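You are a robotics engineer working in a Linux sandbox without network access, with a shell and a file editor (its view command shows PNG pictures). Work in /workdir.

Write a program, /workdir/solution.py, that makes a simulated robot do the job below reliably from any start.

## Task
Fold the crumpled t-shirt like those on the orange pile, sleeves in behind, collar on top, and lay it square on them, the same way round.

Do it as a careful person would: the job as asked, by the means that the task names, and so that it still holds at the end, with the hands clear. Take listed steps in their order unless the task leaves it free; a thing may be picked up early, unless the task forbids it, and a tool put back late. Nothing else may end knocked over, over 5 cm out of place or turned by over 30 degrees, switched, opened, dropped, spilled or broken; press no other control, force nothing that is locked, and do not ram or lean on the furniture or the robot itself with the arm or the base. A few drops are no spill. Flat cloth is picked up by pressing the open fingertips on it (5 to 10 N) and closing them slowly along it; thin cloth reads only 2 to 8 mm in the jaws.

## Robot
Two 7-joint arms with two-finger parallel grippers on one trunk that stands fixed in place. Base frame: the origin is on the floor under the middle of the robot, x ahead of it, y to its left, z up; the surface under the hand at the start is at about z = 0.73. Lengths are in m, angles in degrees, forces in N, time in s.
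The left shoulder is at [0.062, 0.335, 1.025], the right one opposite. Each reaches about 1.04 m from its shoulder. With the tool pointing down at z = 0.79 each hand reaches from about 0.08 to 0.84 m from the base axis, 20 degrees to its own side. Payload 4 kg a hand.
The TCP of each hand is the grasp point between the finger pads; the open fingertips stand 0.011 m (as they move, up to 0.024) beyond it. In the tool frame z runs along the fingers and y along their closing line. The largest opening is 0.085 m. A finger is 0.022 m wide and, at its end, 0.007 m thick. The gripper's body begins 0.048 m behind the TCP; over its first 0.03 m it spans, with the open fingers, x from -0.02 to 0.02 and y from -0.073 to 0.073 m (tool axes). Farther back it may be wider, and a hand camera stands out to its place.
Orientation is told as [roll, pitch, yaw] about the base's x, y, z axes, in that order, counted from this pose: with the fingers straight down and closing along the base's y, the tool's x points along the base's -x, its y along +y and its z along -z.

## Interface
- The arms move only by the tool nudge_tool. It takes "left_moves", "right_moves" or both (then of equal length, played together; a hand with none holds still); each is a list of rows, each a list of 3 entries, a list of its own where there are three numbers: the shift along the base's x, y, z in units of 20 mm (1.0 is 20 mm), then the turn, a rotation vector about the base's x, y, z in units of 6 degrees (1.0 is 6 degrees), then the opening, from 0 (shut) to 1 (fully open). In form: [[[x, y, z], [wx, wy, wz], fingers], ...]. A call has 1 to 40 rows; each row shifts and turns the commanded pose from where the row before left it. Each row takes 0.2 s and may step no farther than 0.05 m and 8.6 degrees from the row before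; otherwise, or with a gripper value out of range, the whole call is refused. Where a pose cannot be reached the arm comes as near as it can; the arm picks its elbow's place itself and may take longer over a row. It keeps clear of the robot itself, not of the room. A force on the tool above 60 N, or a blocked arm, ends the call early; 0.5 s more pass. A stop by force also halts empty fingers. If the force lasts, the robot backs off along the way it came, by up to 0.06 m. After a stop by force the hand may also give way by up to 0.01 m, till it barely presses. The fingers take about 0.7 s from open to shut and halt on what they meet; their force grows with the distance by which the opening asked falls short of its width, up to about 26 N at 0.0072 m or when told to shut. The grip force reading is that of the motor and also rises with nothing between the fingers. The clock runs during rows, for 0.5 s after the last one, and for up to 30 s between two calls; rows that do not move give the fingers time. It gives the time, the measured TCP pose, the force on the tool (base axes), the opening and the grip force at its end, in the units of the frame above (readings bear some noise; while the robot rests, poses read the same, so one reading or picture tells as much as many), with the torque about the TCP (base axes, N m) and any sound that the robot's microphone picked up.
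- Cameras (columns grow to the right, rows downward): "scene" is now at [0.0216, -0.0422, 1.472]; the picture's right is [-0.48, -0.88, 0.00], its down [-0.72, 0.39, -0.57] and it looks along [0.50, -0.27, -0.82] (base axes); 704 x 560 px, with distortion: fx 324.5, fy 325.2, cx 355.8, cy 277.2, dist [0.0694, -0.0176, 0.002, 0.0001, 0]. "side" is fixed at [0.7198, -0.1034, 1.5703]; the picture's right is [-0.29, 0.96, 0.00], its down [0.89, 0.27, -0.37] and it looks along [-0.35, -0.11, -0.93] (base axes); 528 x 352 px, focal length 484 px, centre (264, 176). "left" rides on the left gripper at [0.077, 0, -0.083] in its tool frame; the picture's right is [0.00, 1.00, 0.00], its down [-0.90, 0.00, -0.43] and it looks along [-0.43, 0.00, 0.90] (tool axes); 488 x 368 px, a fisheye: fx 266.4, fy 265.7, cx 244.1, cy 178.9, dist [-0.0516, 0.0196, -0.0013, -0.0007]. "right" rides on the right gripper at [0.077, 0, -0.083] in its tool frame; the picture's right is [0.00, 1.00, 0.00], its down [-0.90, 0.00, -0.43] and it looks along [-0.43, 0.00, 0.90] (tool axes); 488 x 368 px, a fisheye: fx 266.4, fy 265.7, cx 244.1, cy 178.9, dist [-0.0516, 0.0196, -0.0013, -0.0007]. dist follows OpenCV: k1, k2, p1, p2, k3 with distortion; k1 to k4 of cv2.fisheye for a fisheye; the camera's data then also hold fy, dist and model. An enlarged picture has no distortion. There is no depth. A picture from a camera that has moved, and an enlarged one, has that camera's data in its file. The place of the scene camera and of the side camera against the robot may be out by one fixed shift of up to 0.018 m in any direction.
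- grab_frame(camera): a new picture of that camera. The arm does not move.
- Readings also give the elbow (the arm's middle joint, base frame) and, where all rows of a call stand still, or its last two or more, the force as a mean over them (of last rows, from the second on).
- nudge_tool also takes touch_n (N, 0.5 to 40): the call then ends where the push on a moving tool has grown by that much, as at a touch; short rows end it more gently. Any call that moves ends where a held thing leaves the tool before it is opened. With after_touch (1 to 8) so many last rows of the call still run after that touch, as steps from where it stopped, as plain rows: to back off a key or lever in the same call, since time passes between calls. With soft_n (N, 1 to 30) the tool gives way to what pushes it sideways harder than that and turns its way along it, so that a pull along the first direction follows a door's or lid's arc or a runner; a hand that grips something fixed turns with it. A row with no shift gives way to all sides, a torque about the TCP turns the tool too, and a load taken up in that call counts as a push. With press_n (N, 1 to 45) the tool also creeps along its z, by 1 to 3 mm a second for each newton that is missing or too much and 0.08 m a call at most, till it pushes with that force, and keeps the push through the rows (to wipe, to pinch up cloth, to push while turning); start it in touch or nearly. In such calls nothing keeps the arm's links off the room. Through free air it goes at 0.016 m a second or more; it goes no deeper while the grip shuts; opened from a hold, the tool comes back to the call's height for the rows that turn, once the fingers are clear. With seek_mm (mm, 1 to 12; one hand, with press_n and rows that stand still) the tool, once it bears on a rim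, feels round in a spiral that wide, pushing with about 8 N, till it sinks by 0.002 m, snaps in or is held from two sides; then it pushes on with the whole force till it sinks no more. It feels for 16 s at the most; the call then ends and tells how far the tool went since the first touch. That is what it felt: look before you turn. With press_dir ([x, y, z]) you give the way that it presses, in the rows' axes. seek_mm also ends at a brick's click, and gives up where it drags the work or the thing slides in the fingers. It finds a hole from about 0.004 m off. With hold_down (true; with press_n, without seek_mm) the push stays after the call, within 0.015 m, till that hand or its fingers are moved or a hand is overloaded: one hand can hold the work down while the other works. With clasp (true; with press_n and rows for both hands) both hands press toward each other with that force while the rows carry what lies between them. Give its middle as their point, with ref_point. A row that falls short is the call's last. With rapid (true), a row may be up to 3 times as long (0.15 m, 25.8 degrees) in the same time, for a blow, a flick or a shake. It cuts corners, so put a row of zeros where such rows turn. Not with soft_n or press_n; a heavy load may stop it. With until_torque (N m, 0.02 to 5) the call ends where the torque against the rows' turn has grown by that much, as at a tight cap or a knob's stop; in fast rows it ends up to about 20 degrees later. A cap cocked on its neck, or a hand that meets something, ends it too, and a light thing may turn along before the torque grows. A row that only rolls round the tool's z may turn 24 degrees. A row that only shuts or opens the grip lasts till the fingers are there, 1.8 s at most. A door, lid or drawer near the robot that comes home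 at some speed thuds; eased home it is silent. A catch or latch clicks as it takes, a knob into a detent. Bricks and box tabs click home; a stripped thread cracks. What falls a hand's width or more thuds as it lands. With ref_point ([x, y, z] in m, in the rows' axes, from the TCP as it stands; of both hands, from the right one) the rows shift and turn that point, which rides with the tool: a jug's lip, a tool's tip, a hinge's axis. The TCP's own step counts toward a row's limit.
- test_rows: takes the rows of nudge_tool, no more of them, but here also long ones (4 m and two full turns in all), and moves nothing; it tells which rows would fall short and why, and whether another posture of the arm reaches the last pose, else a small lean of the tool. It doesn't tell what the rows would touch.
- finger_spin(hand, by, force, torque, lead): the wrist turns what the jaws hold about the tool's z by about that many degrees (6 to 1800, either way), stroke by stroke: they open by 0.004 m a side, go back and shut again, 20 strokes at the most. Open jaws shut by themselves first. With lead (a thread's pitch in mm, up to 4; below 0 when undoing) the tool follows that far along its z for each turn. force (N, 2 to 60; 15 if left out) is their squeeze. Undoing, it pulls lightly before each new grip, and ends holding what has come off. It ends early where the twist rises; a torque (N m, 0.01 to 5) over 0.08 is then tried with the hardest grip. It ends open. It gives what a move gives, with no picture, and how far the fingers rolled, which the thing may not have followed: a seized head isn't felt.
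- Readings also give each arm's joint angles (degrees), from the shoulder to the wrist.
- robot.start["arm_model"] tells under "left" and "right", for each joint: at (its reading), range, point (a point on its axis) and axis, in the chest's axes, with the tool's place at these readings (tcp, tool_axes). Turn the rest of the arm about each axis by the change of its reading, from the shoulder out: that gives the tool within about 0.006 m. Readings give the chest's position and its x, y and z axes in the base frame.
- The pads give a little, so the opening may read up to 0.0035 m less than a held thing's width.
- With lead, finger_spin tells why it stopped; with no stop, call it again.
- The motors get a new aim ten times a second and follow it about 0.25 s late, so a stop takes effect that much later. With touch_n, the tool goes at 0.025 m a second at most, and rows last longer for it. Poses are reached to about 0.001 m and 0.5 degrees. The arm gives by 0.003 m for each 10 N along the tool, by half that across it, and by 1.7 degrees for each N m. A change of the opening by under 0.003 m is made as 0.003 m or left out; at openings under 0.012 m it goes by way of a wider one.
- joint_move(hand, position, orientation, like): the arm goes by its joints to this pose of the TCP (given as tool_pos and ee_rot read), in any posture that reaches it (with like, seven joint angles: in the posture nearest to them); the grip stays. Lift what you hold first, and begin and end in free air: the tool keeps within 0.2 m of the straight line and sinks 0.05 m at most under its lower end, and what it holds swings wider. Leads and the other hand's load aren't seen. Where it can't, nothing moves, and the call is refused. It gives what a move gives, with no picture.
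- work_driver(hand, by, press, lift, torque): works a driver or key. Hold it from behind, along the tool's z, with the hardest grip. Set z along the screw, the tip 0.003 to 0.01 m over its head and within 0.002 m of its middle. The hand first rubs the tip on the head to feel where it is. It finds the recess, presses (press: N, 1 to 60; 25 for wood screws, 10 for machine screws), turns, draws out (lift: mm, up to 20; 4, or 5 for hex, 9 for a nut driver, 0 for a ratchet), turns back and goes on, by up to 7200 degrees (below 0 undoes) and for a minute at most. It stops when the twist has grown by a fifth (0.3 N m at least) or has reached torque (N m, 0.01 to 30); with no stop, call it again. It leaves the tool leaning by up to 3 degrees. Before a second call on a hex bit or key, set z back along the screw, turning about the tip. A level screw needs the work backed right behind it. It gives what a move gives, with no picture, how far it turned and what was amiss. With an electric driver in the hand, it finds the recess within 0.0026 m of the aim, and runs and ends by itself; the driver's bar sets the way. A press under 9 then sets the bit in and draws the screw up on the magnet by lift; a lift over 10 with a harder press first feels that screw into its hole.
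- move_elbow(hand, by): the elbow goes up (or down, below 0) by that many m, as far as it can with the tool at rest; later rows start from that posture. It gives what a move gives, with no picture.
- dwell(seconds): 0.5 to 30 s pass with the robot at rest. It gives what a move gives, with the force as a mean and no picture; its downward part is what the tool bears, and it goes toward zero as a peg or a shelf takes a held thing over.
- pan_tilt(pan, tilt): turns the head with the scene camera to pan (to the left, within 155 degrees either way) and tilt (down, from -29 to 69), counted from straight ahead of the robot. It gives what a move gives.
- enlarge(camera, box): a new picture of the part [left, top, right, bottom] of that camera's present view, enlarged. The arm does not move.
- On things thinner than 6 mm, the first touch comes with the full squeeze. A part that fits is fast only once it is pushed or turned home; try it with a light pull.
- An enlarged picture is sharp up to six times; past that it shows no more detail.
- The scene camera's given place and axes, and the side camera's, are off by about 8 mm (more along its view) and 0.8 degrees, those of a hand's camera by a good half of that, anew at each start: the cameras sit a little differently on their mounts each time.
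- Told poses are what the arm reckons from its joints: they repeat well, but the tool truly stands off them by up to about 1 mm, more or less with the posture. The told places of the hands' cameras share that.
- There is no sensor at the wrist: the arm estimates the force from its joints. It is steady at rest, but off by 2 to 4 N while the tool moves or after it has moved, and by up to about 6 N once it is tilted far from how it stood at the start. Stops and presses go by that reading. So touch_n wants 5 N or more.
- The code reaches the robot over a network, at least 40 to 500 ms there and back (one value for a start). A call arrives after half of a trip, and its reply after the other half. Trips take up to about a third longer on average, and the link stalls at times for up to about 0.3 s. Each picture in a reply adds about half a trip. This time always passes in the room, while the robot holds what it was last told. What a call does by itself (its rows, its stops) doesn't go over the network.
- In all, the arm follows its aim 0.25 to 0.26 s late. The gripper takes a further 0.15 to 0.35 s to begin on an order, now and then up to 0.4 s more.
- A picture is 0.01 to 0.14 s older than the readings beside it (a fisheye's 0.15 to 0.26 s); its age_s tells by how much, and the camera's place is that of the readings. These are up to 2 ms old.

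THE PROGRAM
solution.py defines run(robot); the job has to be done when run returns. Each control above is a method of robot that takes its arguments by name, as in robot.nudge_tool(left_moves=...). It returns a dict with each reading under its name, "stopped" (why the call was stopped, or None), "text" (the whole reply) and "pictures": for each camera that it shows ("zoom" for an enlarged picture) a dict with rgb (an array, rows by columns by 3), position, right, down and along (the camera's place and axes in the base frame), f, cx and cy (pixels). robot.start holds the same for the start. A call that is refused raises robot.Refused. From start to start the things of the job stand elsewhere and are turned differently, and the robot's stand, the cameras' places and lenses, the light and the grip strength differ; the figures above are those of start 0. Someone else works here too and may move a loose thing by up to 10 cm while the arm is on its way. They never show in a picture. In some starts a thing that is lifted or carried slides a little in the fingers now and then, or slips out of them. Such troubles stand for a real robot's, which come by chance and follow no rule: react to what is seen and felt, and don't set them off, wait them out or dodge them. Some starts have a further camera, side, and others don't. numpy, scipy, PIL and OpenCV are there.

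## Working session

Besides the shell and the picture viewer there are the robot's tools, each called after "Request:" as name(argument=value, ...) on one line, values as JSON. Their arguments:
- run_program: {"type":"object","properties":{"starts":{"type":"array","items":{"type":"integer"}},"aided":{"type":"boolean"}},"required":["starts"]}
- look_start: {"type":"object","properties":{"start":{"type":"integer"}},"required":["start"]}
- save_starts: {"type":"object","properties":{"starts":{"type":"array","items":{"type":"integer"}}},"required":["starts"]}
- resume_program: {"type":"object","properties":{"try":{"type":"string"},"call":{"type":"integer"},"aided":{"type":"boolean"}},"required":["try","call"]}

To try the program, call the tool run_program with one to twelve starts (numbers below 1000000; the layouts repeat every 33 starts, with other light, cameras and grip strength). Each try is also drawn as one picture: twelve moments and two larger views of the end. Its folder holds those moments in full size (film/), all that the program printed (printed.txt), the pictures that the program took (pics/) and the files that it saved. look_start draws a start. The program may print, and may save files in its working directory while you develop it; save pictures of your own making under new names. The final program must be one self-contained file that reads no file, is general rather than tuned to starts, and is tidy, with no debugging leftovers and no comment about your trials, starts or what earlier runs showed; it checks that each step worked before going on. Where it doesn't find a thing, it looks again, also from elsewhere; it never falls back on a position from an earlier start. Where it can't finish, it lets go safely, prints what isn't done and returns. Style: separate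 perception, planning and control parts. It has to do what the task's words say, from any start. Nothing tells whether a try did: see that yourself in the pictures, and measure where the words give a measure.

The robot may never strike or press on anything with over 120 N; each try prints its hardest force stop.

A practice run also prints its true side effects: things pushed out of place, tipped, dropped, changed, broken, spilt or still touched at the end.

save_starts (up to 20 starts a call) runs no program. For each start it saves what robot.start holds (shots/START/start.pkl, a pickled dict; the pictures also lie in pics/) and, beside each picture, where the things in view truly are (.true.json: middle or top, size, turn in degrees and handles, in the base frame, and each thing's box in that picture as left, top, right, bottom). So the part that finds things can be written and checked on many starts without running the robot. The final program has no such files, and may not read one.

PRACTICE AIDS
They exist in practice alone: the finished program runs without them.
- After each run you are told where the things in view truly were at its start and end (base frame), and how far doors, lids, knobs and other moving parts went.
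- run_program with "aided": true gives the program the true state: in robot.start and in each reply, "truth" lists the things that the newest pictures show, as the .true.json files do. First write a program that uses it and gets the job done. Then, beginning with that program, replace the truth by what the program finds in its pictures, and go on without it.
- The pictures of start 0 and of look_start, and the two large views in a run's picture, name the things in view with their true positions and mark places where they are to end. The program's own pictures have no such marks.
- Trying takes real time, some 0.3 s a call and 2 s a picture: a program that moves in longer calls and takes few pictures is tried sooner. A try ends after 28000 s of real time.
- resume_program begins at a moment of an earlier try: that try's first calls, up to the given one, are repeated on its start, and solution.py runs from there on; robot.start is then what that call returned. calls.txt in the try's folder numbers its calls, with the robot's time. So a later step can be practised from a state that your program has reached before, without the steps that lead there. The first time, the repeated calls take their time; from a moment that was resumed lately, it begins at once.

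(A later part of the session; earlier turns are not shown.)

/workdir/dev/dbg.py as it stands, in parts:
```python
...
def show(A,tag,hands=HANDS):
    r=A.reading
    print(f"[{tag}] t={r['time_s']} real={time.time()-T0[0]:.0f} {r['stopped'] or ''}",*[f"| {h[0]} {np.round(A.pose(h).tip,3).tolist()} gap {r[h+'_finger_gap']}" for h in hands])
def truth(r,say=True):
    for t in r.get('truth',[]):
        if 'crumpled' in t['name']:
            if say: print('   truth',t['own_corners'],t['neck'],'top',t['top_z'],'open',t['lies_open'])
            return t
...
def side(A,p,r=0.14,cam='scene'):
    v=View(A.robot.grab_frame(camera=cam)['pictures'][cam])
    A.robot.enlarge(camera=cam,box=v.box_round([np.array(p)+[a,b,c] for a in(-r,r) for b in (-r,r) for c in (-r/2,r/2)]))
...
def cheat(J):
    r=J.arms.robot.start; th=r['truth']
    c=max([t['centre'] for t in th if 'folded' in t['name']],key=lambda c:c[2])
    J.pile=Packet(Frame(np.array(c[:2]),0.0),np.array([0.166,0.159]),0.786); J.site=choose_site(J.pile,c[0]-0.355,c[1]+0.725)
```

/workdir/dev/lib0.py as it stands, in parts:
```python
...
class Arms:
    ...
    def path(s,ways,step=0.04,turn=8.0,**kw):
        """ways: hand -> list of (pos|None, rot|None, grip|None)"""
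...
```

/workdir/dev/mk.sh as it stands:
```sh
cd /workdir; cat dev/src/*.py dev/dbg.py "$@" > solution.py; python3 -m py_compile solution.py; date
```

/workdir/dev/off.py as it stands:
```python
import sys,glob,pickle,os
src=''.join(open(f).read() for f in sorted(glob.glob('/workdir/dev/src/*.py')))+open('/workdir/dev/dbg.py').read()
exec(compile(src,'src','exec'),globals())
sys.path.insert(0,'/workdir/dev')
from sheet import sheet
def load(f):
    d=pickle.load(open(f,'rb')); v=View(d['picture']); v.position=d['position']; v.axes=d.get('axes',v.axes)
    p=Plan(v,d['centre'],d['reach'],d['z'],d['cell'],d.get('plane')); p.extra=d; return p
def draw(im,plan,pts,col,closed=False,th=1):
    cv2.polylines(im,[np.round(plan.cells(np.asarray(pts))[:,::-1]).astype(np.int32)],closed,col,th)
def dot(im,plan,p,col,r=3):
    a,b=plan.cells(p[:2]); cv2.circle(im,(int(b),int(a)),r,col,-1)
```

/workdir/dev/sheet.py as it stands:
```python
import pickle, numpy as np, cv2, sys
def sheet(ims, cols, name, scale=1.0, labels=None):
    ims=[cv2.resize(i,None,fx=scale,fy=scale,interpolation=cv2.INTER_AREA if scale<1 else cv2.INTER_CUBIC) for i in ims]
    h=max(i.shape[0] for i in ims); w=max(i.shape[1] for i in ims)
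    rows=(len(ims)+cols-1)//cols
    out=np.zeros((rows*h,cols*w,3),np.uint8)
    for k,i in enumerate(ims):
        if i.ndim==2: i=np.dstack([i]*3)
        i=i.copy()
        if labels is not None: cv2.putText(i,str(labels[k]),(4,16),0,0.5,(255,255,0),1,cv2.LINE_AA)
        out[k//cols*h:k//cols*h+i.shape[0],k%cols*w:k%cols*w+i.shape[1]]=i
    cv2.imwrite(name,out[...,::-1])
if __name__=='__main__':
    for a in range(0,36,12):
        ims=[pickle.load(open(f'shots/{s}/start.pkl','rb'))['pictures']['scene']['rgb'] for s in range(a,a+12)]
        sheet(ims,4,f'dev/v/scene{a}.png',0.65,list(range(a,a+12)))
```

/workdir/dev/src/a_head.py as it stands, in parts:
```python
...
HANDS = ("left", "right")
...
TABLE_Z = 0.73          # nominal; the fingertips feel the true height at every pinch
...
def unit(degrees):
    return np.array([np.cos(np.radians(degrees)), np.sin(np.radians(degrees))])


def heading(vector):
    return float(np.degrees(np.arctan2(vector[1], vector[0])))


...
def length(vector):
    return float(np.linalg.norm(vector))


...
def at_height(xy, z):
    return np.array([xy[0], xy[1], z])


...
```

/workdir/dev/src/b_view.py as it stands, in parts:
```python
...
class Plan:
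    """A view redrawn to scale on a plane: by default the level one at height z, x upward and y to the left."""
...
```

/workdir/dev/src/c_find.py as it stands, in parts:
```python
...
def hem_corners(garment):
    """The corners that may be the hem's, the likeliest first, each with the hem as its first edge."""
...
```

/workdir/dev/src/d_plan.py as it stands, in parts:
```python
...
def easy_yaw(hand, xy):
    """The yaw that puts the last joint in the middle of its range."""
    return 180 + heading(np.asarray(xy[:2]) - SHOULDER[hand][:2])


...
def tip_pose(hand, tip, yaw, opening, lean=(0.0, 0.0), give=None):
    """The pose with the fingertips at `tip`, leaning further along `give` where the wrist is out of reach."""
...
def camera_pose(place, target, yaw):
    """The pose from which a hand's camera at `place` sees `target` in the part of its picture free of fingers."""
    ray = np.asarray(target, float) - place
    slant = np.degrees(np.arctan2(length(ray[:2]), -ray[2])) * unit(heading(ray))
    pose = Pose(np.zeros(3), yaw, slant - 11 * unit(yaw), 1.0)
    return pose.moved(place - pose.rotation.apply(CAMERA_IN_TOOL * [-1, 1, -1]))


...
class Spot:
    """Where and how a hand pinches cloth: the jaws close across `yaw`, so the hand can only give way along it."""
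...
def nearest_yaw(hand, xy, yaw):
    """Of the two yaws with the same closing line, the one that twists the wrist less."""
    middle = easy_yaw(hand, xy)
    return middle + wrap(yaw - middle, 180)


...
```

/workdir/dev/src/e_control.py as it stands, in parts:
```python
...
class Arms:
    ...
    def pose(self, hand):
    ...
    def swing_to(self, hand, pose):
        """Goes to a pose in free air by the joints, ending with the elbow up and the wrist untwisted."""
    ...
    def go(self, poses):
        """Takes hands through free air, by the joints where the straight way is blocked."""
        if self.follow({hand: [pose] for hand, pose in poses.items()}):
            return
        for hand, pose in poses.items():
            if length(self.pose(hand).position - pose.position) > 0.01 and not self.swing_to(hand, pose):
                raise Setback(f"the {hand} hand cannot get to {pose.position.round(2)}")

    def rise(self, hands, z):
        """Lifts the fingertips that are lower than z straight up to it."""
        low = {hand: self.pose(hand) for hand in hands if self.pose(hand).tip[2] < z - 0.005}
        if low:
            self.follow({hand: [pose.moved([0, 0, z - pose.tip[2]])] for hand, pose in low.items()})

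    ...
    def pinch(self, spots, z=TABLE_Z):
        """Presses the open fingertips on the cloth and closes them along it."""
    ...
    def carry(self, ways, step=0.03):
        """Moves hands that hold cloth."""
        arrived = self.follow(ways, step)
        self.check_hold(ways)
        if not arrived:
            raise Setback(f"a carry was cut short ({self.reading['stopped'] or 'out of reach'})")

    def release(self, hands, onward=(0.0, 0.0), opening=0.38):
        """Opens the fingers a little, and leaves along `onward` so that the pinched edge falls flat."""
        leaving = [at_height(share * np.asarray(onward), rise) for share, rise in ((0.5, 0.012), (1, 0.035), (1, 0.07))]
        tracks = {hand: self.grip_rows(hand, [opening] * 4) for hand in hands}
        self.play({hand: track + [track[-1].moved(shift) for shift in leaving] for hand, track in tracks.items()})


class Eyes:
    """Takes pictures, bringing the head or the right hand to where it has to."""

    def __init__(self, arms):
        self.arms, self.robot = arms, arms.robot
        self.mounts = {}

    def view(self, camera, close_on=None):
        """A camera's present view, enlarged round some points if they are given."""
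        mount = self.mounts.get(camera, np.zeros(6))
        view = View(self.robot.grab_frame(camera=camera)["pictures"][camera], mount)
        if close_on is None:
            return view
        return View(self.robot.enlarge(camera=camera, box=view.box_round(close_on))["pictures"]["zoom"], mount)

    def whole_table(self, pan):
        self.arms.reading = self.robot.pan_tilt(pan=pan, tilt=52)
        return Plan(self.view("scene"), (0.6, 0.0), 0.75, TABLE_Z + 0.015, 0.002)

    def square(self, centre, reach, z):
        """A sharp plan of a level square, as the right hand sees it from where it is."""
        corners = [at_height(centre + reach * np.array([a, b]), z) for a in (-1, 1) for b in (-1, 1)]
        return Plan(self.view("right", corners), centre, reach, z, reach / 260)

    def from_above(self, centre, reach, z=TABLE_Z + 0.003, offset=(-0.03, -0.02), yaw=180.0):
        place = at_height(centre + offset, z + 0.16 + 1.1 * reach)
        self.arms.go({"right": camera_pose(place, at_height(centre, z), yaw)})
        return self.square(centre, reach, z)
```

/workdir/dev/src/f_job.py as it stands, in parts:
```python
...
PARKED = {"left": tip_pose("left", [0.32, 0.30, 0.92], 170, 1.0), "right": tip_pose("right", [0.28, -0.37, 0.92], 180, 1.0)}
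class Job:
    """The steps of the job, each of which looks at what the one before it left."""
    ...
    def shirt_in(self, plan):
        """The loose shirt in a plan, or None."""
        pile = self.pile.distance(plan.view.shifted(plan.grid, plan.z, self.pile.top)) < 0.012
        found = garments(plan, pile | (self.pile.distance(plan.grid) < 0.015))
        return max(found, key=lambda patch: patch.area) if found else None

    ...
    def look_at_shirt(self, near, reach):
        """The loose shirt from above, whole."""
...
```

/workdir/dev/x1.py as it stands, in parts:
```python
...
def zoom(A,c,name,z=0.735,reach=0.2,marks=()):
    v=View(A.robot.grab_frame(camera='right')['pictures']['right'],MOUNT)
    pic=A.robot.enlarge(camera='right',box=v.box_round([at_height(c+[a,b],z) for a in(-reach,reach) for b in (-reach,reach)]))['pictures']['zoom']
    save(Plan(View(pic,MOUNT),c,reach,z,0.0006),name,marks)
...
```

Request:
run_program(starts=[0,1,8,24,26,11], aided=true)

```text
start 0: the program ran to its end; ended at 57 s after 26 calls; force stops 0; side effects: shirt is still touched; picture: runs/024_start0/film.png
truly, at the start (base frame, m): crumpled t-shirt middle [0.604, -0.153, 0.75], its own corners (two of the hem, then the upper outer ends) [[0.652, -0.257, 0.732], [0.564, -0.174, 0.731], [0.611, -0.087, 0.731], [0.682, -0.17, 0.737]], the middle of its top edge [0.62, -0.197, 0.742], 27% lying open; folded orange t-shirt middle [0.61, -0.436, 0.78], turned -90.0 degrees; folded orange t-shirt middle [0.615, -0.432, 0.76], turned -89.0 degrees; red peg middle [0.52, 0.287, 0.774], turned -90.0 degrees; red peg middle [0.56, 0.287, 0.774], turned -90.0 degrees; folded orange t-shirt middle [0.608, -0.44, 0.74], turned -91.0 degrees;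 red peg middle [0.6, 0.287, 0.774], turned -90.0 degrees; red peg middle [0.64, 0.287, 0.774], turned -90.0 degrees; red peg middle [0.68, 0.287, 0.774], turned -90.0 degrees; red peg middle [0.72, 0.287, 0.774], turned -90.0 degrees
truly, at the end (base frame, m): crumpled t-shirt middle [0.461, -0.157, 0.935], its own corners (two of the hem, then the upper outer ends) [[0.466, -0.158, 1.149], [0.476, -0.23, 0.938], [0.414, -0.156, 0.757], [0.53, -0.146, 0.892]], the middle of its top edge [0.443, -0.09, 0.82], 13% lying open; red peg middle [0.52, 0.287, 0.774], turned -90.0 degrees; red peg middle [0.56, 0.287, 0.774], turned -90.0 degrees; red peg middle [0.6, 0.287, 0.774], turned -90.0 degrees; red peg middle [0.64, 0.287, 0.774], turned -90.0 degrees; red peg middle [0.68, 0.287, 0.774], turned -90.0 degrees
[pinched] t=27.9 real=73  | r [0.638, -0.241, 0.731] gap 0.0023
B r 0.089 z -0.206 at 42; S at 91
[shaken] t=47.8 real=271  | r [0.46, -0.161, 1.15] gap 0.0019
B r 0.075 z -0.211 at 25; S at 99

start 1: the program ran to its end; ended at 49 s after 26 calls; force stops 0; side effects: shirt is still touched; picture: runs/024_start1/film.png
truly, at the start (base frame, m): crumpled t-shirt middle [0.643, -0.062, 0.75], its own corners (two of the hem, then the upper outer ends) [[0.716, -0.15, 0.732], [0.609, -0.091, 0.731], [0.634, 0.004, 0.731], [0.722, -0.059, 0.737]], the middle of its top edge [0.67, -0.1, 0.742], 26% lying open; folded orange t-shirt middle [0.66, -0.336, 0.78], turned -90.0 degrees; folded orange t-shirt middle [0.665, -0.332, 0.76], turned -89.0 degrees; folded orange t-shirt middle [0.658, -0.34, 0.74], turned -91.0 degrees; red peg middle [0.57, 0.387, 0.774], turned -90.0 degrees
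truly, at the end (base frame, m): crumpled t-shirt middle [0.459, -0.075, 0.939], its own corners (two of the hem, then the upper outer ends) [[0.466, -0.081, 1.147], [0.43, -0.113, 0.933], [0.415, -0.104, 0.762], [0.51, -0.094, 0.895]], the middle of its top edge [0.429, -0.011, 0.824], 13% lying open; red peg middle [0.57, 0.387, 0.774], turned -90.0 degrees; red peg middle [0.61, 0.387, 0.774], turned -90.0 degrees; red peg middle [0.65, 0.387, 0.774], turned -90.0 degrees; red peg middle [0.69, 0.387, 0.774], turned -90.0 degrees; red peg middle [0.77, 0.387, 0.774], turned -90.0 degrees
   swing right [ 0.28 -0.37  0.94] False
[pinched] t=23.5 real=76  | r [0.699, -0.132, 0.732] gap 0.0023
B r 0.052 z -0.218 at 339; S at 77
[shaken] t=41.1 real=272  | r [0.46, -0.077, 1.15] gap 0.002
B r 0.047 z -0.219 at 344; S at 95

start 8: the program ran to its end; ended at 52 s after 26 calls; force stops 0; side effects: shirt is still touched; picture: runs/024_start8/film.png
truly, at the start (base frame, m): crumpled t-shirt middle [0.571, -0.248, 0.75], its own corners (two of the hem, then the upper outer ends) [[0.612, -0.355, 0.732], [0.529, -0.265, 0.731], [0.583, -0.182, 0.731], [0.647, -0.27, 0.737]], the middle of its top edge [0.584, -0.293, 0.742], 26% lying open; folded orange t-shirt middle [0.56, -0.536, 0.78], turned -90.0 degrees; folded orange t-shirt middle [0.565, -0.532, 0.76], turned -89.0 degrees; folded orange t-shirt middle [0.558, -0.54, 0.74], turned -91.0 degrees; red peg middle [0.55, 0.187, 0.774], turned -90.0 degrees; red peg middle [0.51, 0.187, 0.774], turned -90.0 degrees; red peg middle [0.59, 0.187, 0.774], turned -90.0 degrees; red peg middle [0.47, 0.187, 0.774], turned -90.0 degrees; red peg middle [0.63, 0.187, 0.774], turned -90.0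 degrees; red peg middle [0.67, 0.187, 0.774], turned -90.0 degrees
truly, at the end (base frame, m): crumpled t-shirt middle [0.463, -0.255, 0.939], its own corners (two of the hem, then the upper outer ends) [[0.461, -0.266, 1.147], [0.428, -0.298, 0.921], [0.478, -0.29, 0.758], [0.537, -0.23, 0.904]], the middle of its top edge [0.443, -0.214, 0.826], 12% lying open; red peg middle [0.47, 0.187, 0.774], turned -90.0 degrees; red peg middle [0.51, 0.187, 0.774], turned -90.0 degrees; red peg middle [0.55, 0.187, 0.774], turned -90.0 degrees; red peg middle [0.59, 0.187, 0.774], turned -90.0 degrees; red peg middle [0.63, 0.187, 0.774], turned -90.0 degrees; red peg middle [0.67, 0.187, 0.774], turned -90.0 degrees
[pinched] t=27.2 real=91  | r [0.606, -0.332, 0.732] gap 0.0026
B r 0.053 z -0.228 at 331; S at 94
[shaken] t=44.1 real=289  | r [0.46, -0.261, 1.15] gap 0.0026
B r 0.049 z -0.229 at 339; S at 127

start 24: the program ran to its end; ended at 58 s after 26 calls; force stops 0; side effects: shirt is still touched; picture: runs/024_start24/film.png
truly, at the start (base frame, m): crumpled t-shirt middle [0.523, -0.087, 0.75], its own corners (two of the hem, then the upper outer ends) [[0.571, -0.191, 0.732], [0.483, -0.107, 0.731], [0.531, -0.021, 0.731], [0.601, -0.105, 0.737]], the middle of its top edge [0.539, -0.131, 0.742], 26% lying open; folded orange t-shirt middle [0.56, -0.336, 0.78], turned -90.0 degrees; folded orange t-shirt middle [0.566, -0.331, 0.76], turned -89.0 degrees; folded orange t-shirt middle [0.558, -0.34, 0.74], turned -91.0 degrees; red peg middle [0.55, 0.387, 0.774], turned -90.0 degrees; red peg middle [0.51, 0.387, 0.774], turned -90.0 degrees; red peg middle [0.59, 0.387, 0.774], turned -90.0 degrees; red peg middle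 [0.47, 0.387, 0.774], turned -90.0 degrees; red peg middle [0.63, 0.387, 0.774], turned -90.0 degrees; red peg middle [0.67, 0.387, 0.774], turned -90.0 degrees
truly, at the end (base frame, m): crumpled t-shirt middle [0.462, -0.075, 0.935], its own corners (two of the hem, then the upper outer ends) [[0.464, -0.076, 1.146], [0.429, -0.108, 0.925], [0.479, -0.134, 0.763], [0.521, -0.061, 0.89]], the middle of its top edge [0.458, -0.034, 0.818], 13% lying open; red peg middle [0.47, 0.387, 0.774], turned -90.0 degrees; red peg middle [0.51, 0.387, 0.774], turned -90.0 degrees; red peg middle [0.55, 0.387, 0.774], turned -90.0 degrees; red peg middle [0.59, 0.387, 0.774], turned -90.0 degrees; red peg middle [0.63, 0.387, 0.774], turned -90.0 degrees
[pinched] t=31.7 real=141  | r [0.559, -0.171, 0.732] gap 0.0029
B r 0.042 z -0.223 at 329; S at 123
[shaken] t=49.7 real=312  | r [0.459, -0.077, 1.15] gap 0.0024
B r 0.047 z -0.223 at 336; S at 134

start 26: the program ran to its end; ended at 62 s after 26 calls; force stops 0; side effects: shirt is still touched; picture: runs/024_start26/film.png
truly, at the start (base frame, m): crumpled t-shirt middle [0.704, -0.288, 0.75], its own corners (two of the hem, then the upper outer ends) [[0.786, -0.369, 0.732], [0.674, -0.322, 0.731], [0.688, -0.224, 0.731], [0.783, -0.277, 0.737]], the middle of its top edge [0.735, -0.324, 0.742], 26% lying open; folded orange t-shirt middle [0.71, -0.536, 0.78], turned -90.0 degrees; folded orange t-shirt middle [0.716, -0.531, 0.76], turned -89.0 degrees; folded orange t-shirt middle [0.708, -0.54, 0.74], turned -91.0 degrees; red peg middle [0.62, 0.187, 0.774], turned -90.0 degrees; red peg middle [0.66, 0.187, 0.774], turned -90.0 degrees; red peg middle [0.7, 0.187, 0.774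], turned -90.0 degrees
truly, at the end (base frame, m): crumpled t-shirt middle [0.463, -0.258, 0.942], its own corners (two of the hem, then the upper outer ends) [[0.471, -0.26, 1.144], [0.405, -0.243, 0.943], [0.471, -0.284, 0.762], [0.506, -0.286, 0.895]], the middle of its top edge [0.442, -0.211, 0.822], 13% lying open; red peg middle [0.62, 0.187, 0.774], turned -90.0 degrees; red peg middle [0.66, 0.187, 0.774], turned -90.0 degrees; red peg middle [0.7, 0.187, 0.774], turned -90.0 degrees; red peg middle [0.74, 0.187, 0.774], turned -90.0 degrees; red peg middle [0.78, 0.187, 0.774], turned -90.0 degrees
[pinched] t=31.7 real=132  | r [0.766, -0.356, 0.733] gap 0.0026
B r 0.060 z -0.198 at 272; S at 84
[shaken] t=51.6 real=366  | r [0.46, -0.26, 1.151] gap 0.0026
B r 0.061 z -0.199 at 280; S at 81

start 11: the program ran to its end; ended at 56 s after 26 calls; force stops 0; side effects: shirt is still touched; picture: runs/024_start11/film.png
truly, at the start (base frame, m): crumpled t-shirt middle [0.679, -0.123, 0.75], its own corners (two of the hem, then the upper outer ends) [[0.758, -0.206, 0.732], [0.647, -0.156, 0.731], [0.665, -0.058, 0.731], [0.758, -0.114, 0.737]], the middle of its top edge [0.709, -0.159, 0.742], 26% lying open; red peg middle [0.62, 0.337, 0.774], turned -90.0 degrees; red peg middle [0.66, 0.337, 0.774], turned -90.0 degrees; folded orange t-shirt middle [0.71, -0.386, 0.78], turned -90.0 degrees; red peg middle [0.7, 0.337, 0.774], turned -90.0 degrees; folded orange t-shirt middle [0.715, -0.382, 0.76], turned -89.0 degrees; folded orange t-shirt middle [0.708, -0.39, 0.74], turned -91.0 degrees; red peg middle [0.74, 0.337, 0.774], turned -90.0 degrees; red peg middle [0.78, 0.337, 0.774], turned -90.0 degrees;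 red peg middle [0.82, 0.337, 0.774], turned -90.0 degrees
truly, at the end (base frame, m): crumpled t-shirt middle [0.462, -0.119, 0.939], its own corners (two of the hem, then the upper outer ends) [[0.464, -0.128, 1.148], [0.437, -0.152, 0.925], [0.457, -0.138, 0.757], [0.507, -0.104, 0.9]], the middle of its top edge [0.398, -0.127, 0.828], 12% lying open; red peg middle [0.62, 0.337, 0.774], turned -90.0 degrees; red peg middle [0.66, 0.337, 0.774], turned -90.0 degrees; red peg middle [0.7, 0.337, 0.774], turned -90.0 degrees; red peg middle [0.74, 0.337, 0.774], turned -90.0 degrees; red peg middle [0.78, 0.337, 0.774], turned -90.0 degrees
[pinched] t=28.6 real=83  | r [0.743, -0.191, 0.732] gap 0.0024
B r 0.040 z -0.218 at 318; S at 116
[shaken] t=47.1 real=275  | r [0.459, -0.127, 1.149] gap 0.0024
B r 0.043 z -0.218 at 318; S at 115
```

```bash
cd /workdir && python3 - <<'E'
exec(open('dev/off.py').read())
ims=[];lab=[]
for s in (0,1,8,24,26,11):
    for f in sorted(glob.glob(f'runs/024_start{s}/o_*hang.png')):
        i=cv2.imread(f)[...,::-1][:, 120:360]; ims.append(cv2.resize(i,None,fx=0.56,fy=0.56,interpolation=cv2.INTER_AREA)); lab.append(s)
sheet(ims,14,'dev/v/a.png',1,lab)
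E
```

```text
(no output)
```

View /workdir/dev/v/a.png

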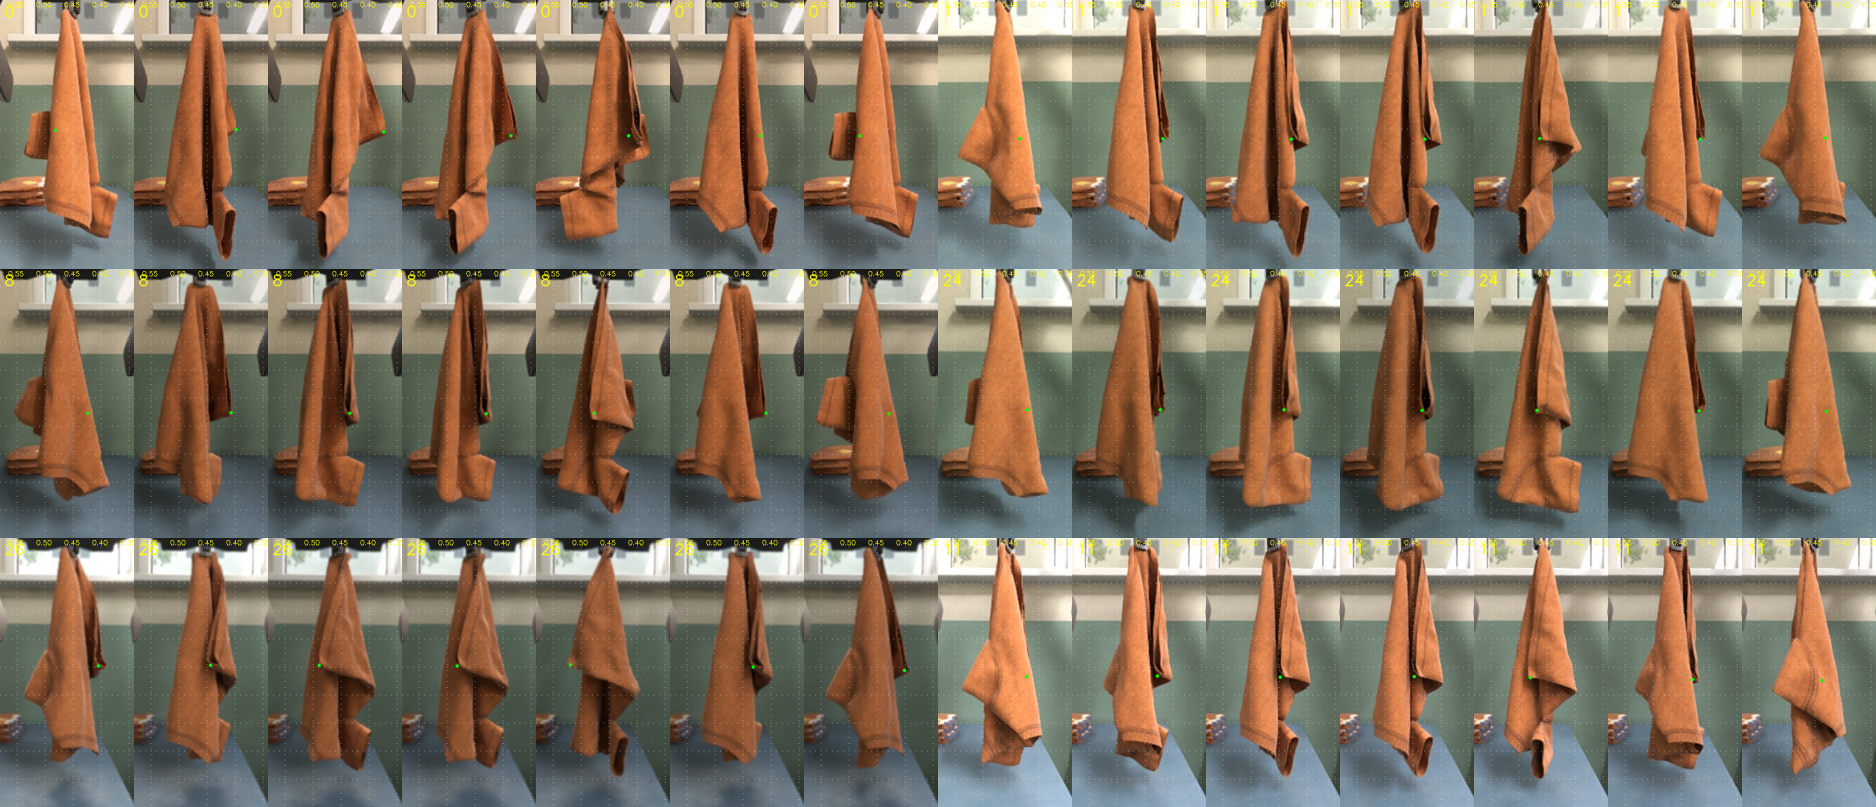

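```bash
cd /workdir
python3 - <<'E'
s=open('dev/src/e_control.py').read()
a=s.index('    def square(self')
s=s[:a]+'''    def square(self, hand, centre, reach, z):
        """A sharp plan of a level square, as a hand sees it from where it is."""
        corners = [at_height(centre + reach * np.array([a, b]), z) for a in (-1, 1) for b in (-1, 1)]
        return Plan(self.view(hand, corners), centre, reach, z, reach / 260)

    def from_above(self, centre, reach, z=TABLE_Z + 0.003, hand="right"):
        place = at_height(centre - 0.035 * unit(easy_yaw(hand, centre) - 180), z + 0.16 + 1.1 * reach)
        self.arms.go({hand: camera_pose(place, at_height(centre, z), 180.0)})
        return self.square(hand, centre, reach, z)
'''
s=s.replace('bringing the head or the right hand to','bringing the head or a hand to')
open('dev/src/e_control.py','w').write(s)
E
cat > dev/e3.py <<'E'
def run(robot):
    J=Job(robot); A,Y=J.arms,J.eyes; cheat(J); S=J.site
    for hand in HANDS: A.swing_to(hand, PARKED[hand])
    shirt=J.look_at_shirt(np.array(truth(robot.start,False)['centre'][:2]),0.15)
    m,c=hem_corners(shirt)[0]
    xy=c.point+0.014*c.edges[1]+0.013*c.edges[0]
    yaw=nearest_yaw('right',xy,heading(c.edges[0]))
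    A.pinch({'right':Spot(xy,yaw)}); show(A,'pinched',['right'])
    end=np.array([S.hem_x+0.01,S.last_y-0.25]); d=unit(55); y1=180
    way=[(xy,0.85),(0.6*xy+0.4*(end+0.43*d),1.02),(end+0.43*d,1.14)]+[(end+s*d,z) for s,z in ((0.37,1.08),(0.27,0.97),(0.15,0.86),(0.06,0.79),(0,0.765))]
    A.carry({'right':[tip_pose('right',at_height(p,z),yaw if k==0 else y1,0) for k,(p,z) in enumerate(way)]},step=0.04); show(A,'trailed',['right'])
    plan=Y.from_above(end+0.33*d,0.14,hand='left'); sh=J.shirt_in(plan)
    tail=sh.points[np.argmax(np.linalg.norm(sh.points-end,axis=1))]
    near=sh.points[np.linalg.norm(sh.points-tail,axis=1)<0.035].mean(0); inward=(near-tail)/length(near-tail)
    q=tail+0.02*inward; span=length(q-end); print('span',round(span,3))
    A.pinch({'left':Spot(q,nearest_yaw('left',q,heading(inward)),opening=0.48)}); show(A,'tail',['left']); truth(robot.grab_frame(camera='scene'))
    mid=(q+end)/2; ang=heading(q-end); yl=A.pose('left').yaw
    st=[(mid,ang,0.82),(mid*0.5+0.5*np.array([0.62,S.last_y]),(ang+90)/2,0.96),(np.array([S.hem_x+0.33,S.last_y]),90,1.04)]+[(np.array([S.hem_x+s,S.last_y]),90,z) for s,z in ((0.30,0.99),(0.2,0.88),(0.10,0.79),(0.03,0.755),(0,0.742))]
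    W={h:[tip_pose(h,at_height(m+sg*span/2*unit(a),z),y+(a-ang),0) for m,a,z in st] for h,sg,y in (('left',1,yl),('right',-1,y1))}
    A.carry({h:w[:3] for h,w in W.items()},step=0.04); side(A,[S.hem_x+0.33,S.last_y,0.92],0.24)
    A.carry({h:w[3:] for h,w in W.items()},step=0.035)
    A.release(HANDS,(-0.02,0)); show(A,'laid')
    A.rise(HANDS,0.88); A.go({'left':PARKED['left']})
    J.look_at_shirt(np.array([S.hem_x+0.13,S.last_y]),0.24)
E
sh dev/mk.sh dev/e3.py
```

```text
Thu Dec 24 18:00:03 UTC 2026
```

Request:
run_program(starts=[0,1,8,24,26,11], aided=true)

```text
start 0: the program ran to its end; ended at 70 s after 26 calls; force stops 0; side effects: none; picture: runs/025_start0/film.png
truly, at the start (base frame, m): crumpled t-shirt middle [0.604, -0.153, 0.75], its own corners (two of the hem, then the upper outer ends) [[0.652, -0.257, 0.732], [0.564, -0.174, 0.731], [0.611, -0.087, 0.731], [0.682, -0.17, 0.737]], the middle of its top edge [0.62, -0.197, 0.742], 27% lying open; folded orange t-shirt middle [0.61, -0.436, 0.78], turned -90.0 degrees; folded orange t-shirt middle [0.615, -0.432, 0.76], turned -89.0 degrees; red peg middle [0.52, 0.287, 0.774], turned -90.0 degrees; red peg middle [0.56, 0.287, 0.774], turned -90.0 degrees; folded orange t-shirt middle [0.608, -0.44, 0.74], turned -91.0 degrees; red peg middle [0.6, 0.287, 0.774], turned -90.0 degrees; red peg middle [0.64, 0.287, 0.774], turned -90.0 degrees; red peg middle [0.68, 0.287, 0.774], turned -90.0 degrees; red peg middle [0.72, 0.287, 0.774], turned -90.0 degrees
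truly, at the end (base frame, m): crumpled t-shirt middle [0.386, 0.016, 0.741], its own corners (two of the hem, then the upper outer ends) [[0.358, -0.205, 0.734], [0.502, -0.052, 0.732], [0.347, 0.182, 0.74], [0.489, 0.036, 0.735]], the middle of its top edge [0.357, 0.148, 0.732], 44% lying open; red peg middle [0.52, 0.287, 0.774], turned -90.0 degrees; red peg middle [0.56, 0.287, 0.774], turned -90.0 degrees; red peg middle [0.6, 0.287, 0.774], turned -90.0 degrees; red peg middle [0.64, 0.287, 0.774], turned -90.0 degrees; red peg middle [0.68, 0.287, 0.774], turned -90.0 degrees; red peg middle [0.72, 0.287, 0.774], turned -90.0 degrees
[pinched] t=31.9 real=129  | r [0.639, -0.243, 0.732] gap 0.0046
[trailed] t=39.0 real=211  | r [0.358, -0.252, 0.763] gap 0.0042
span 0.352
[tail] t=52.5 real=370  | l [0.508, 0.067, 0.733] gap 0.0046
   truth [[0.376, -0.253, 0.762], [0.485, -0.163, 0.732], [0.508, 0.076, 0.736], [0.532, -0.065, 0.756]] [0.463, 0.061, 0.737] top 0.775 open 0.38
[laid] t=63.9 real=516  | l [0.33, 0.175, 0.813] gap 0.0323 | r [0.33, -0.177, 0.812] gap 0.0327

start 1: the program ran to its end; ended at 67 s after 26 calls; force stops 0; side effects: none; picture: runs/025_start1/film.png
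truly, at the start (base frame, m): crumpled t-shirt middle [0.643, -0.062, 0.75], its own corners (two of the hem, then the upper outer ends) [[0.716, -0.15, 0.732], [0.609, -0.091, 0.731], [0.634, 0.004, 0.731], [0.722, -0.059, 0.737]], the middle of its top edge [0.67, -0.1, 0.742], 26% lying open; folded orange t-shirt middle [0.66, -0.336, 0.78], turned -90.0 degrees; folded orange t-shirt middle [0.665, -0.332, 0.76], turned -89.0 degrees; folded orange t-shirt middle [0.658, -0.34, 0.74], turned -91.0 degrees; red peg middle [0.57, 0.387, 0.774], turned -90.0 degrees
truly, at the end (base frame, m): crumpled t-shirt middle [0.432, 0.053, 0.736], its own corners (two of the hem, then the upper outer ends) [[0.35, -0.138, 0.738], [0.49, 0.017, 0.731], [0.348, 0.261, 0.733], [0.587, -0.064, 0.737]], the middle of its top edge [0.529, 0.147, 0.732], 70% lying open; red peg middle [0.57, 0.387, 0.774], turned -90.0 degrees; red peg middle [0.61, 0.387, 0.774], turned -90.0 degrees; red peg middle [0.65, 0.387, 0.774], turned -90.0 degrees; red peg middle [0.69, 0.387, 0.774], turned -90.0 degrees
   swing right [ 0.28 -0.37  0.94] False
[pinched] t=27.0 real=115  | r [0.701, -0.132, 0.732] gap 0.0053
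[trailed] t=34.2 real=196  | r [0.358, -0.179, 0.76] gap 0.005
span 0.354
[tail] t=49.9 real=378  | l [0.48, 0.156, 0.733] gap 0.004
   truth [[0.375, -0.18, 0.758], [0.485, -0.075, 0.732], [0.481, 0.167, 0.734], [0.535, -0.004, 0.754]] [0.488, 0.114, 0.75] top 0.772 open 0.4
[laid] t=60.9 real=496  | l [0.331, 0.252, 0.811] gap 0.0327 | r [0.33, -0.104, 0.812] gap 0.0327

start 8: the program ran to its end; ended at 61 s after 26 calls; force stops 0; side effects: none; picture: runs/025_start8/film.png
truly, at the start (base frame, m): crumpled t-shirt middle [0.571, -0.248, 0.75], its own corners (two of the hem, then the upper outer ends) [[0.612, -0.355, 0.732], [0.529, -0.265, 0.731], [0.583, -0.182, 0.731], [0.647, -0.27, 0.737]], the middle of its top edge [0.584, -0.293, 0.742], 26% lying open; folded orange t-shirt middle [0.56, -0.536, 0.78], turned -90.0 degrees; folded orange t-shirt middle [0.565, -0.532, 0.76], turned -89.0 degrees; folded orange t-shirt middle [0.558, -0.54, 0.74], turned -91.0 degrees; red peg middle [0.55, 0.187, 0.774], turned -90.0 degrees; red peg middle [0.51, 0.187, 0.774], turned -90.0 degrees; red peg middle [0.59, 0.187, 0.774], turned -90.0 degrees; red peg middle [0.47, 0.187, 0.774], turned -90.0 degrees; red peg middle [0.63, 0.187, 0.774], turned -90.0 degrees; red peg middle [0.67, 0.187, 0.774], turned -90.0 degrees
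truly, at the end (base frame, m): crumpled t-shirt middle [0.375, -0.079, 0.744], its own corners (two of the hem, then the upper outer ends) [[0.367, -0.261, 0.743], [0.514, -0.149, 0.734], [0.398, 0.061, 0.742], [0.435, -0.035, 0.752]], the middle of its top edge [0.396, 0.041, 0.732], 43% lying open; red peg middle [0.47, 0.187, 0.774], turned -90.0 degrees; red peg middle [0.51, 0.187, 0.774], turned -90.0 degrees; red peg middle [0.55, 0.187, 0.774], turned -90.0 degrees; red peg middle [0.59, 0.187, 0.774], turned -90.0 degrees; red peg middle [0.63, 0.187, 0.774], turned -90.0 degrees; red peg middle [0.67, 0.187, 0.774], turned -90.0 degrees
[pinched] t=24.8 real=78  | r [0.61, -0.333, 0.732] gap 0.0035
[trailed] t=32.0 real=155  | r [0.358, -0.352, 0.762] gap 0.0035
span 0.308
[tail] t=42.4 real=275  | l [0.529, -0.093, 0.733] gap 0.0051
   truth [[0.371, -0.353, 0.761], [0.473, -0.283, 0.733], [0.489, -0.077, 0.731], [0.54, -0.183, 0.741]] [0.493, -0.082, 0.754] top 0.775 open 0.33
[laid] t=54.2 real=405  | l [0.331, 0.054, 0.812] gap 0.0326 | r [0.33, -0.255, 0.812] gap 0.0323

start 24: the program ran to its end; ended at 64 s after 26 calls; force stops 0; side effects: none; picture: runs/025_start24/film.png
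truly, at the start (base frame, m): crumpled t-shirt middle [0.523, -0.087, 0.75], its own corners (two of the hem, then the upper outer ends) [[0.571, -0.191, 0.732], [0.483, -0.107, 0.731], [0.531, -0.021, 0.731], [0.601, -0.105, 0.737]], the middle of its top edge [0.539, -0.131, 0.742], 26% lying open; folded orange t-shirt middle [0.56, -0.336, 0.78], turned -90.0 degrees; folded orange t-shirt middle [0.566, -0.331, 0.76], turned -89.0 degrees; folded orange t-shirt middle [0.558, -0.34, 0.74], turned -91.0 degrees; red peg middle [0.55, 0.387, 0.774], turned -90.0 degrees; red peg middle [0.51, 0.387, 0.774], turned -90.0 degrees; red peg middle [0.59, 0.387, 0.774], turned -90.0 degrees; red peg middle [0.47, 0.387, 0.774], turned -90.0 degrees; red peg middle [0.63, 0.387, 0.774], turned -90.0 degrees; red peg middle [0.67, 0.387, 0.774], turned -90.0 degrees
truly, at the end (base frame, m): crumpled t-shirt middle [0.43, 0.055, 0.735], its own corners (two of the hem, then the upper outer ends) [[0.351, -0.136, 0.736], [0.486, 0.02, 0.731], [0.346, 0.265, 0.734], [0.588, -0.06, 0.738]], the middle of its top edge [0.528, 0.151, 0.732], 72% lying open; red peg middle [0.47, 0.387, 0.774], turned -90.0 degrees; red peg middle [0.51, 0.387, 0.774], turned -90.0 degrees; red peg middle [0.55, 0.387, 0.774], turned -90.0 degrees; red peg middle [0.59, 0.387, 0.774], turned -90.0 degrees; red peg middle [0.63, 0.387, 0.774], turned -90.0 degrees; red peg middle [0.67, 0.387, 0.774], turned -90.0 degrees
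[pinched] t=27.1 real=83  | r [0.561, -0.171, 0.732] gap 0.0048
[trailed] t=34.8 real=181  | r [0.359, -0.179, 0.762] gap 0.0044
span 0.352
[tail] t=46.9 real=332  | l [0.465, 0.158, 0.732] gap 0.0035
   truth [[0.377, -0.181, 0.762], [0.436, -0.082, 0.732], [0.467, 0.173, 0.731], [0.545, -0.066, 0.737]] [0.473, 0.12, 0.76] top 0.773 open 0.44
[laid] t=58.4 real=472  | l [0.33, 0.25, 0.812] gap 0.0328 | r [0.329, -0.102, 0.811] gap 0.0323

start 26: the program ran to its end; ended at 74 s after 26 calls; force stops 0; side effects: none; picture: runs/025_start26/film.png
truly, at the start (base frame, m): crumpled t-shirt middle [0.704, -0.288, 0.75], its own corners (two of the hem, then the upper outer ends) [[0.786, -0.369, 0.732], [0.674, -0.322, 0.731], [0.688, -0.224, 0.731], [0.783, -0.277, 0.737]], the middle of its top edge [0.735, -0.324, 0.742], 26% lying open; folded orange t-shirt middle [0.71, -0.536, 0.78], turned -90.0 degrees; folded orange t-shirt middle [0.716, -0.531, 0.76], turned -89.0 degrees; folded orange t-shirt middle [0.708, -0.54, 0.74], turned -91.0 degrees; red peg middle [0.62, 0.187, 0.774], turned -90.0 degrees; red peg middle [0.66, 0.187, 0.774], turned -90.0 degrees; red peg middle [0.7, 0.187, 0.774], turned -90.0 degrees
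truly, at the end (base frame, m): crumpled t-shirt middle [0.457, -0.122, 0.735], its own corners (two of the hem, then the upper outer ends) [[0.389, -0.311, 0.735], [0.506, -0.163, 0.732], [0.377, 0.089, 0.738], [0.618, -0.233, 0.738]], the middle of its top edge [0.555, -0.024, 0.732], 72% lying open; red peg middle [0.62, 0.187, 0.774], turned -90.0 degrees; red peg middle [0.66, 0.187, 0.774], turned -90.0 degrees; red peg middle [0.7, 0.187, 0.774], turned -90.0 degrees
[pinched] t=34.4 real=162  | r [0.767, -0.354, 0.732] gap 0.0036
[trailed] t=41.8 real=244  | r [0.393, -0.353, 0.759] gap 0.0033
span 0.353
[tail] t=55.0 real=382  | l [0.487, -0.012, 0.733] gap 0.0033
   truth [[0.411, -0.354, 0.758], [0.497, -0.267, 0.732], [0.487, 0.002, 0.739], [0.596, -0.224, 0.738]] [0.498, -0.053, 0.744] top 0.774 open 0.47
[laid] t=66.7 real=510  | l [0.365, 0.076, 0.813] gap 0.032 | r [0.364, -0.278, 0.813] gap 0.0323

start 11: the program ran to its end; ended at 68 s after 26 calls; force stops 0; side effects: none; picture: runs/025_start11/film.png
truly, at the start (base frame, m): crumpled t-shirt middle [0.679, -0.123, 0.75], its own corners (two of the hem, then the upper outer ends) [[0.758, -0.206, 0.732], [0.647, -0.156, 0.731], [0.665, -0.058, 0.731], [0.758, -0.114, 0.737]], the middle of its top edge [0.709, -0.159, 0.742], 26% lying open; red peg middle [0.62, 0.337, 0.774], turned -90.0 degrees; red peg middle [0.66, 0.337, 0.774], turned -90.0 degrees; folded orange t-shirt middle [0.71, -0.386, 0.78], turned -90.0 degrees; red peg middle [0.7, 0.337, 0.774], turned -90.0 degrees; folded orange t-shirt middle [0.715, -0.382, 0.76], turned -89.0 degrees; folded orange t-shirt middle [0.708, -0.39, 0.74], turned -91.0 degrees; red peg middle [0.74, 0.337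, 0.774], turned -90.0 degrees; red peg middle [0.78, 0.337, 0.774], turned -90.0 degrees; red peg middle [0.82, 0.337, 0.774], turned -90.0 degrees
truly, at the end (base frame, m): crumpled t-shirt middle [0.425, 0.042, 0.737], its own corners (two of the hem, then the upper outer ends) [[0.391, -0.166, 0.737], [0.542, -0.034, 0.735], [0.434, 0.157, 0.731], [0.563, 0.021, 0.738]], the middle of its top edge [0.419, 0.178, 0.756], 55% lying open; red peg middle [0.62, 0.337, 0.774], turned -90.0 degrees; red peg middle [0.66, 0.337, 0.774], turned -90.0 degrees; red peg middle [0.7, 0.337, 0.774], turned -90.0 degrees
[pinched] t=33.0 real=141  | r [0.744, -0.192, 0.732] gap 0.0076
[trailed] t=40.6 real=226  | r [0.394, -0.227, 0.759] gap 0.0036
span 0.327
[tail] t=50.4 real=353  | l [0.491, 0.086, 0.736] gap 0.0065
   truth [[0.409, -0.228, 0.761], [0.48, -0.166, 0.731], [0.467, 0.035, 0.731], [0.6, -0.093, 0.739]] [0.52, 0.066, 0.733] top 0.768 open 0.44
[laid] t=61.7 real=478  | l [0.365, 0.187, 0.812] gap 0.0319 | r [0.364, -0.14, 0.811] gap 0.0329
```

```bash
cd /workdir && cat > dev/rows.py <<'E'
# rows.py run size item item ... ; item: o_NN prefix, or z:k (k-th zoom pic), s:k (scene pic); one column per start
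import sys,glob,cv2,os
sys.path.insert(0,'/workdir/dev')
from sheet import sheet
import numpy as np
runs=sorted(glob.glob(f'/workdir/runs/{sys.argv[1]}*'),key=lambda r:int(r.split('_start')[1])); size=int(sys.argv[2]); ims=[];lab=[]
for it in sys.argv[3:]:
    for run in runs:
        kind,k=it.split(':'); k=int(k)
        fs=sorted(glob.glob(f'{run}/pics/*zoom.png' if kind=='z' else f'{run}/o_*{kind}*.png'))
        try: i=cv2.imread(fs[k])[...,::-1]
        except IndexError: i=np.zeros((size,size,3),np.uint8)
        ims.append(cv2.resize(i,None,fx=size/max(i.shape),fy=size/max(i.shape),interpolation=cv2.INTER_AREA)); lab.append(run.split('_start')[1])
n=len(runs); cols=n if n*size<=2000 and n>2 else (len(ims) if n<=2 and len(ims)*size<=2000 else 2000//size)
sheet(ims,cols,'/workdir/dev/v/a.png',1,lab)
E
python3 dev/rows.py 025 310 sq:1 z:2 sq:2
```

```text
(no output)
```

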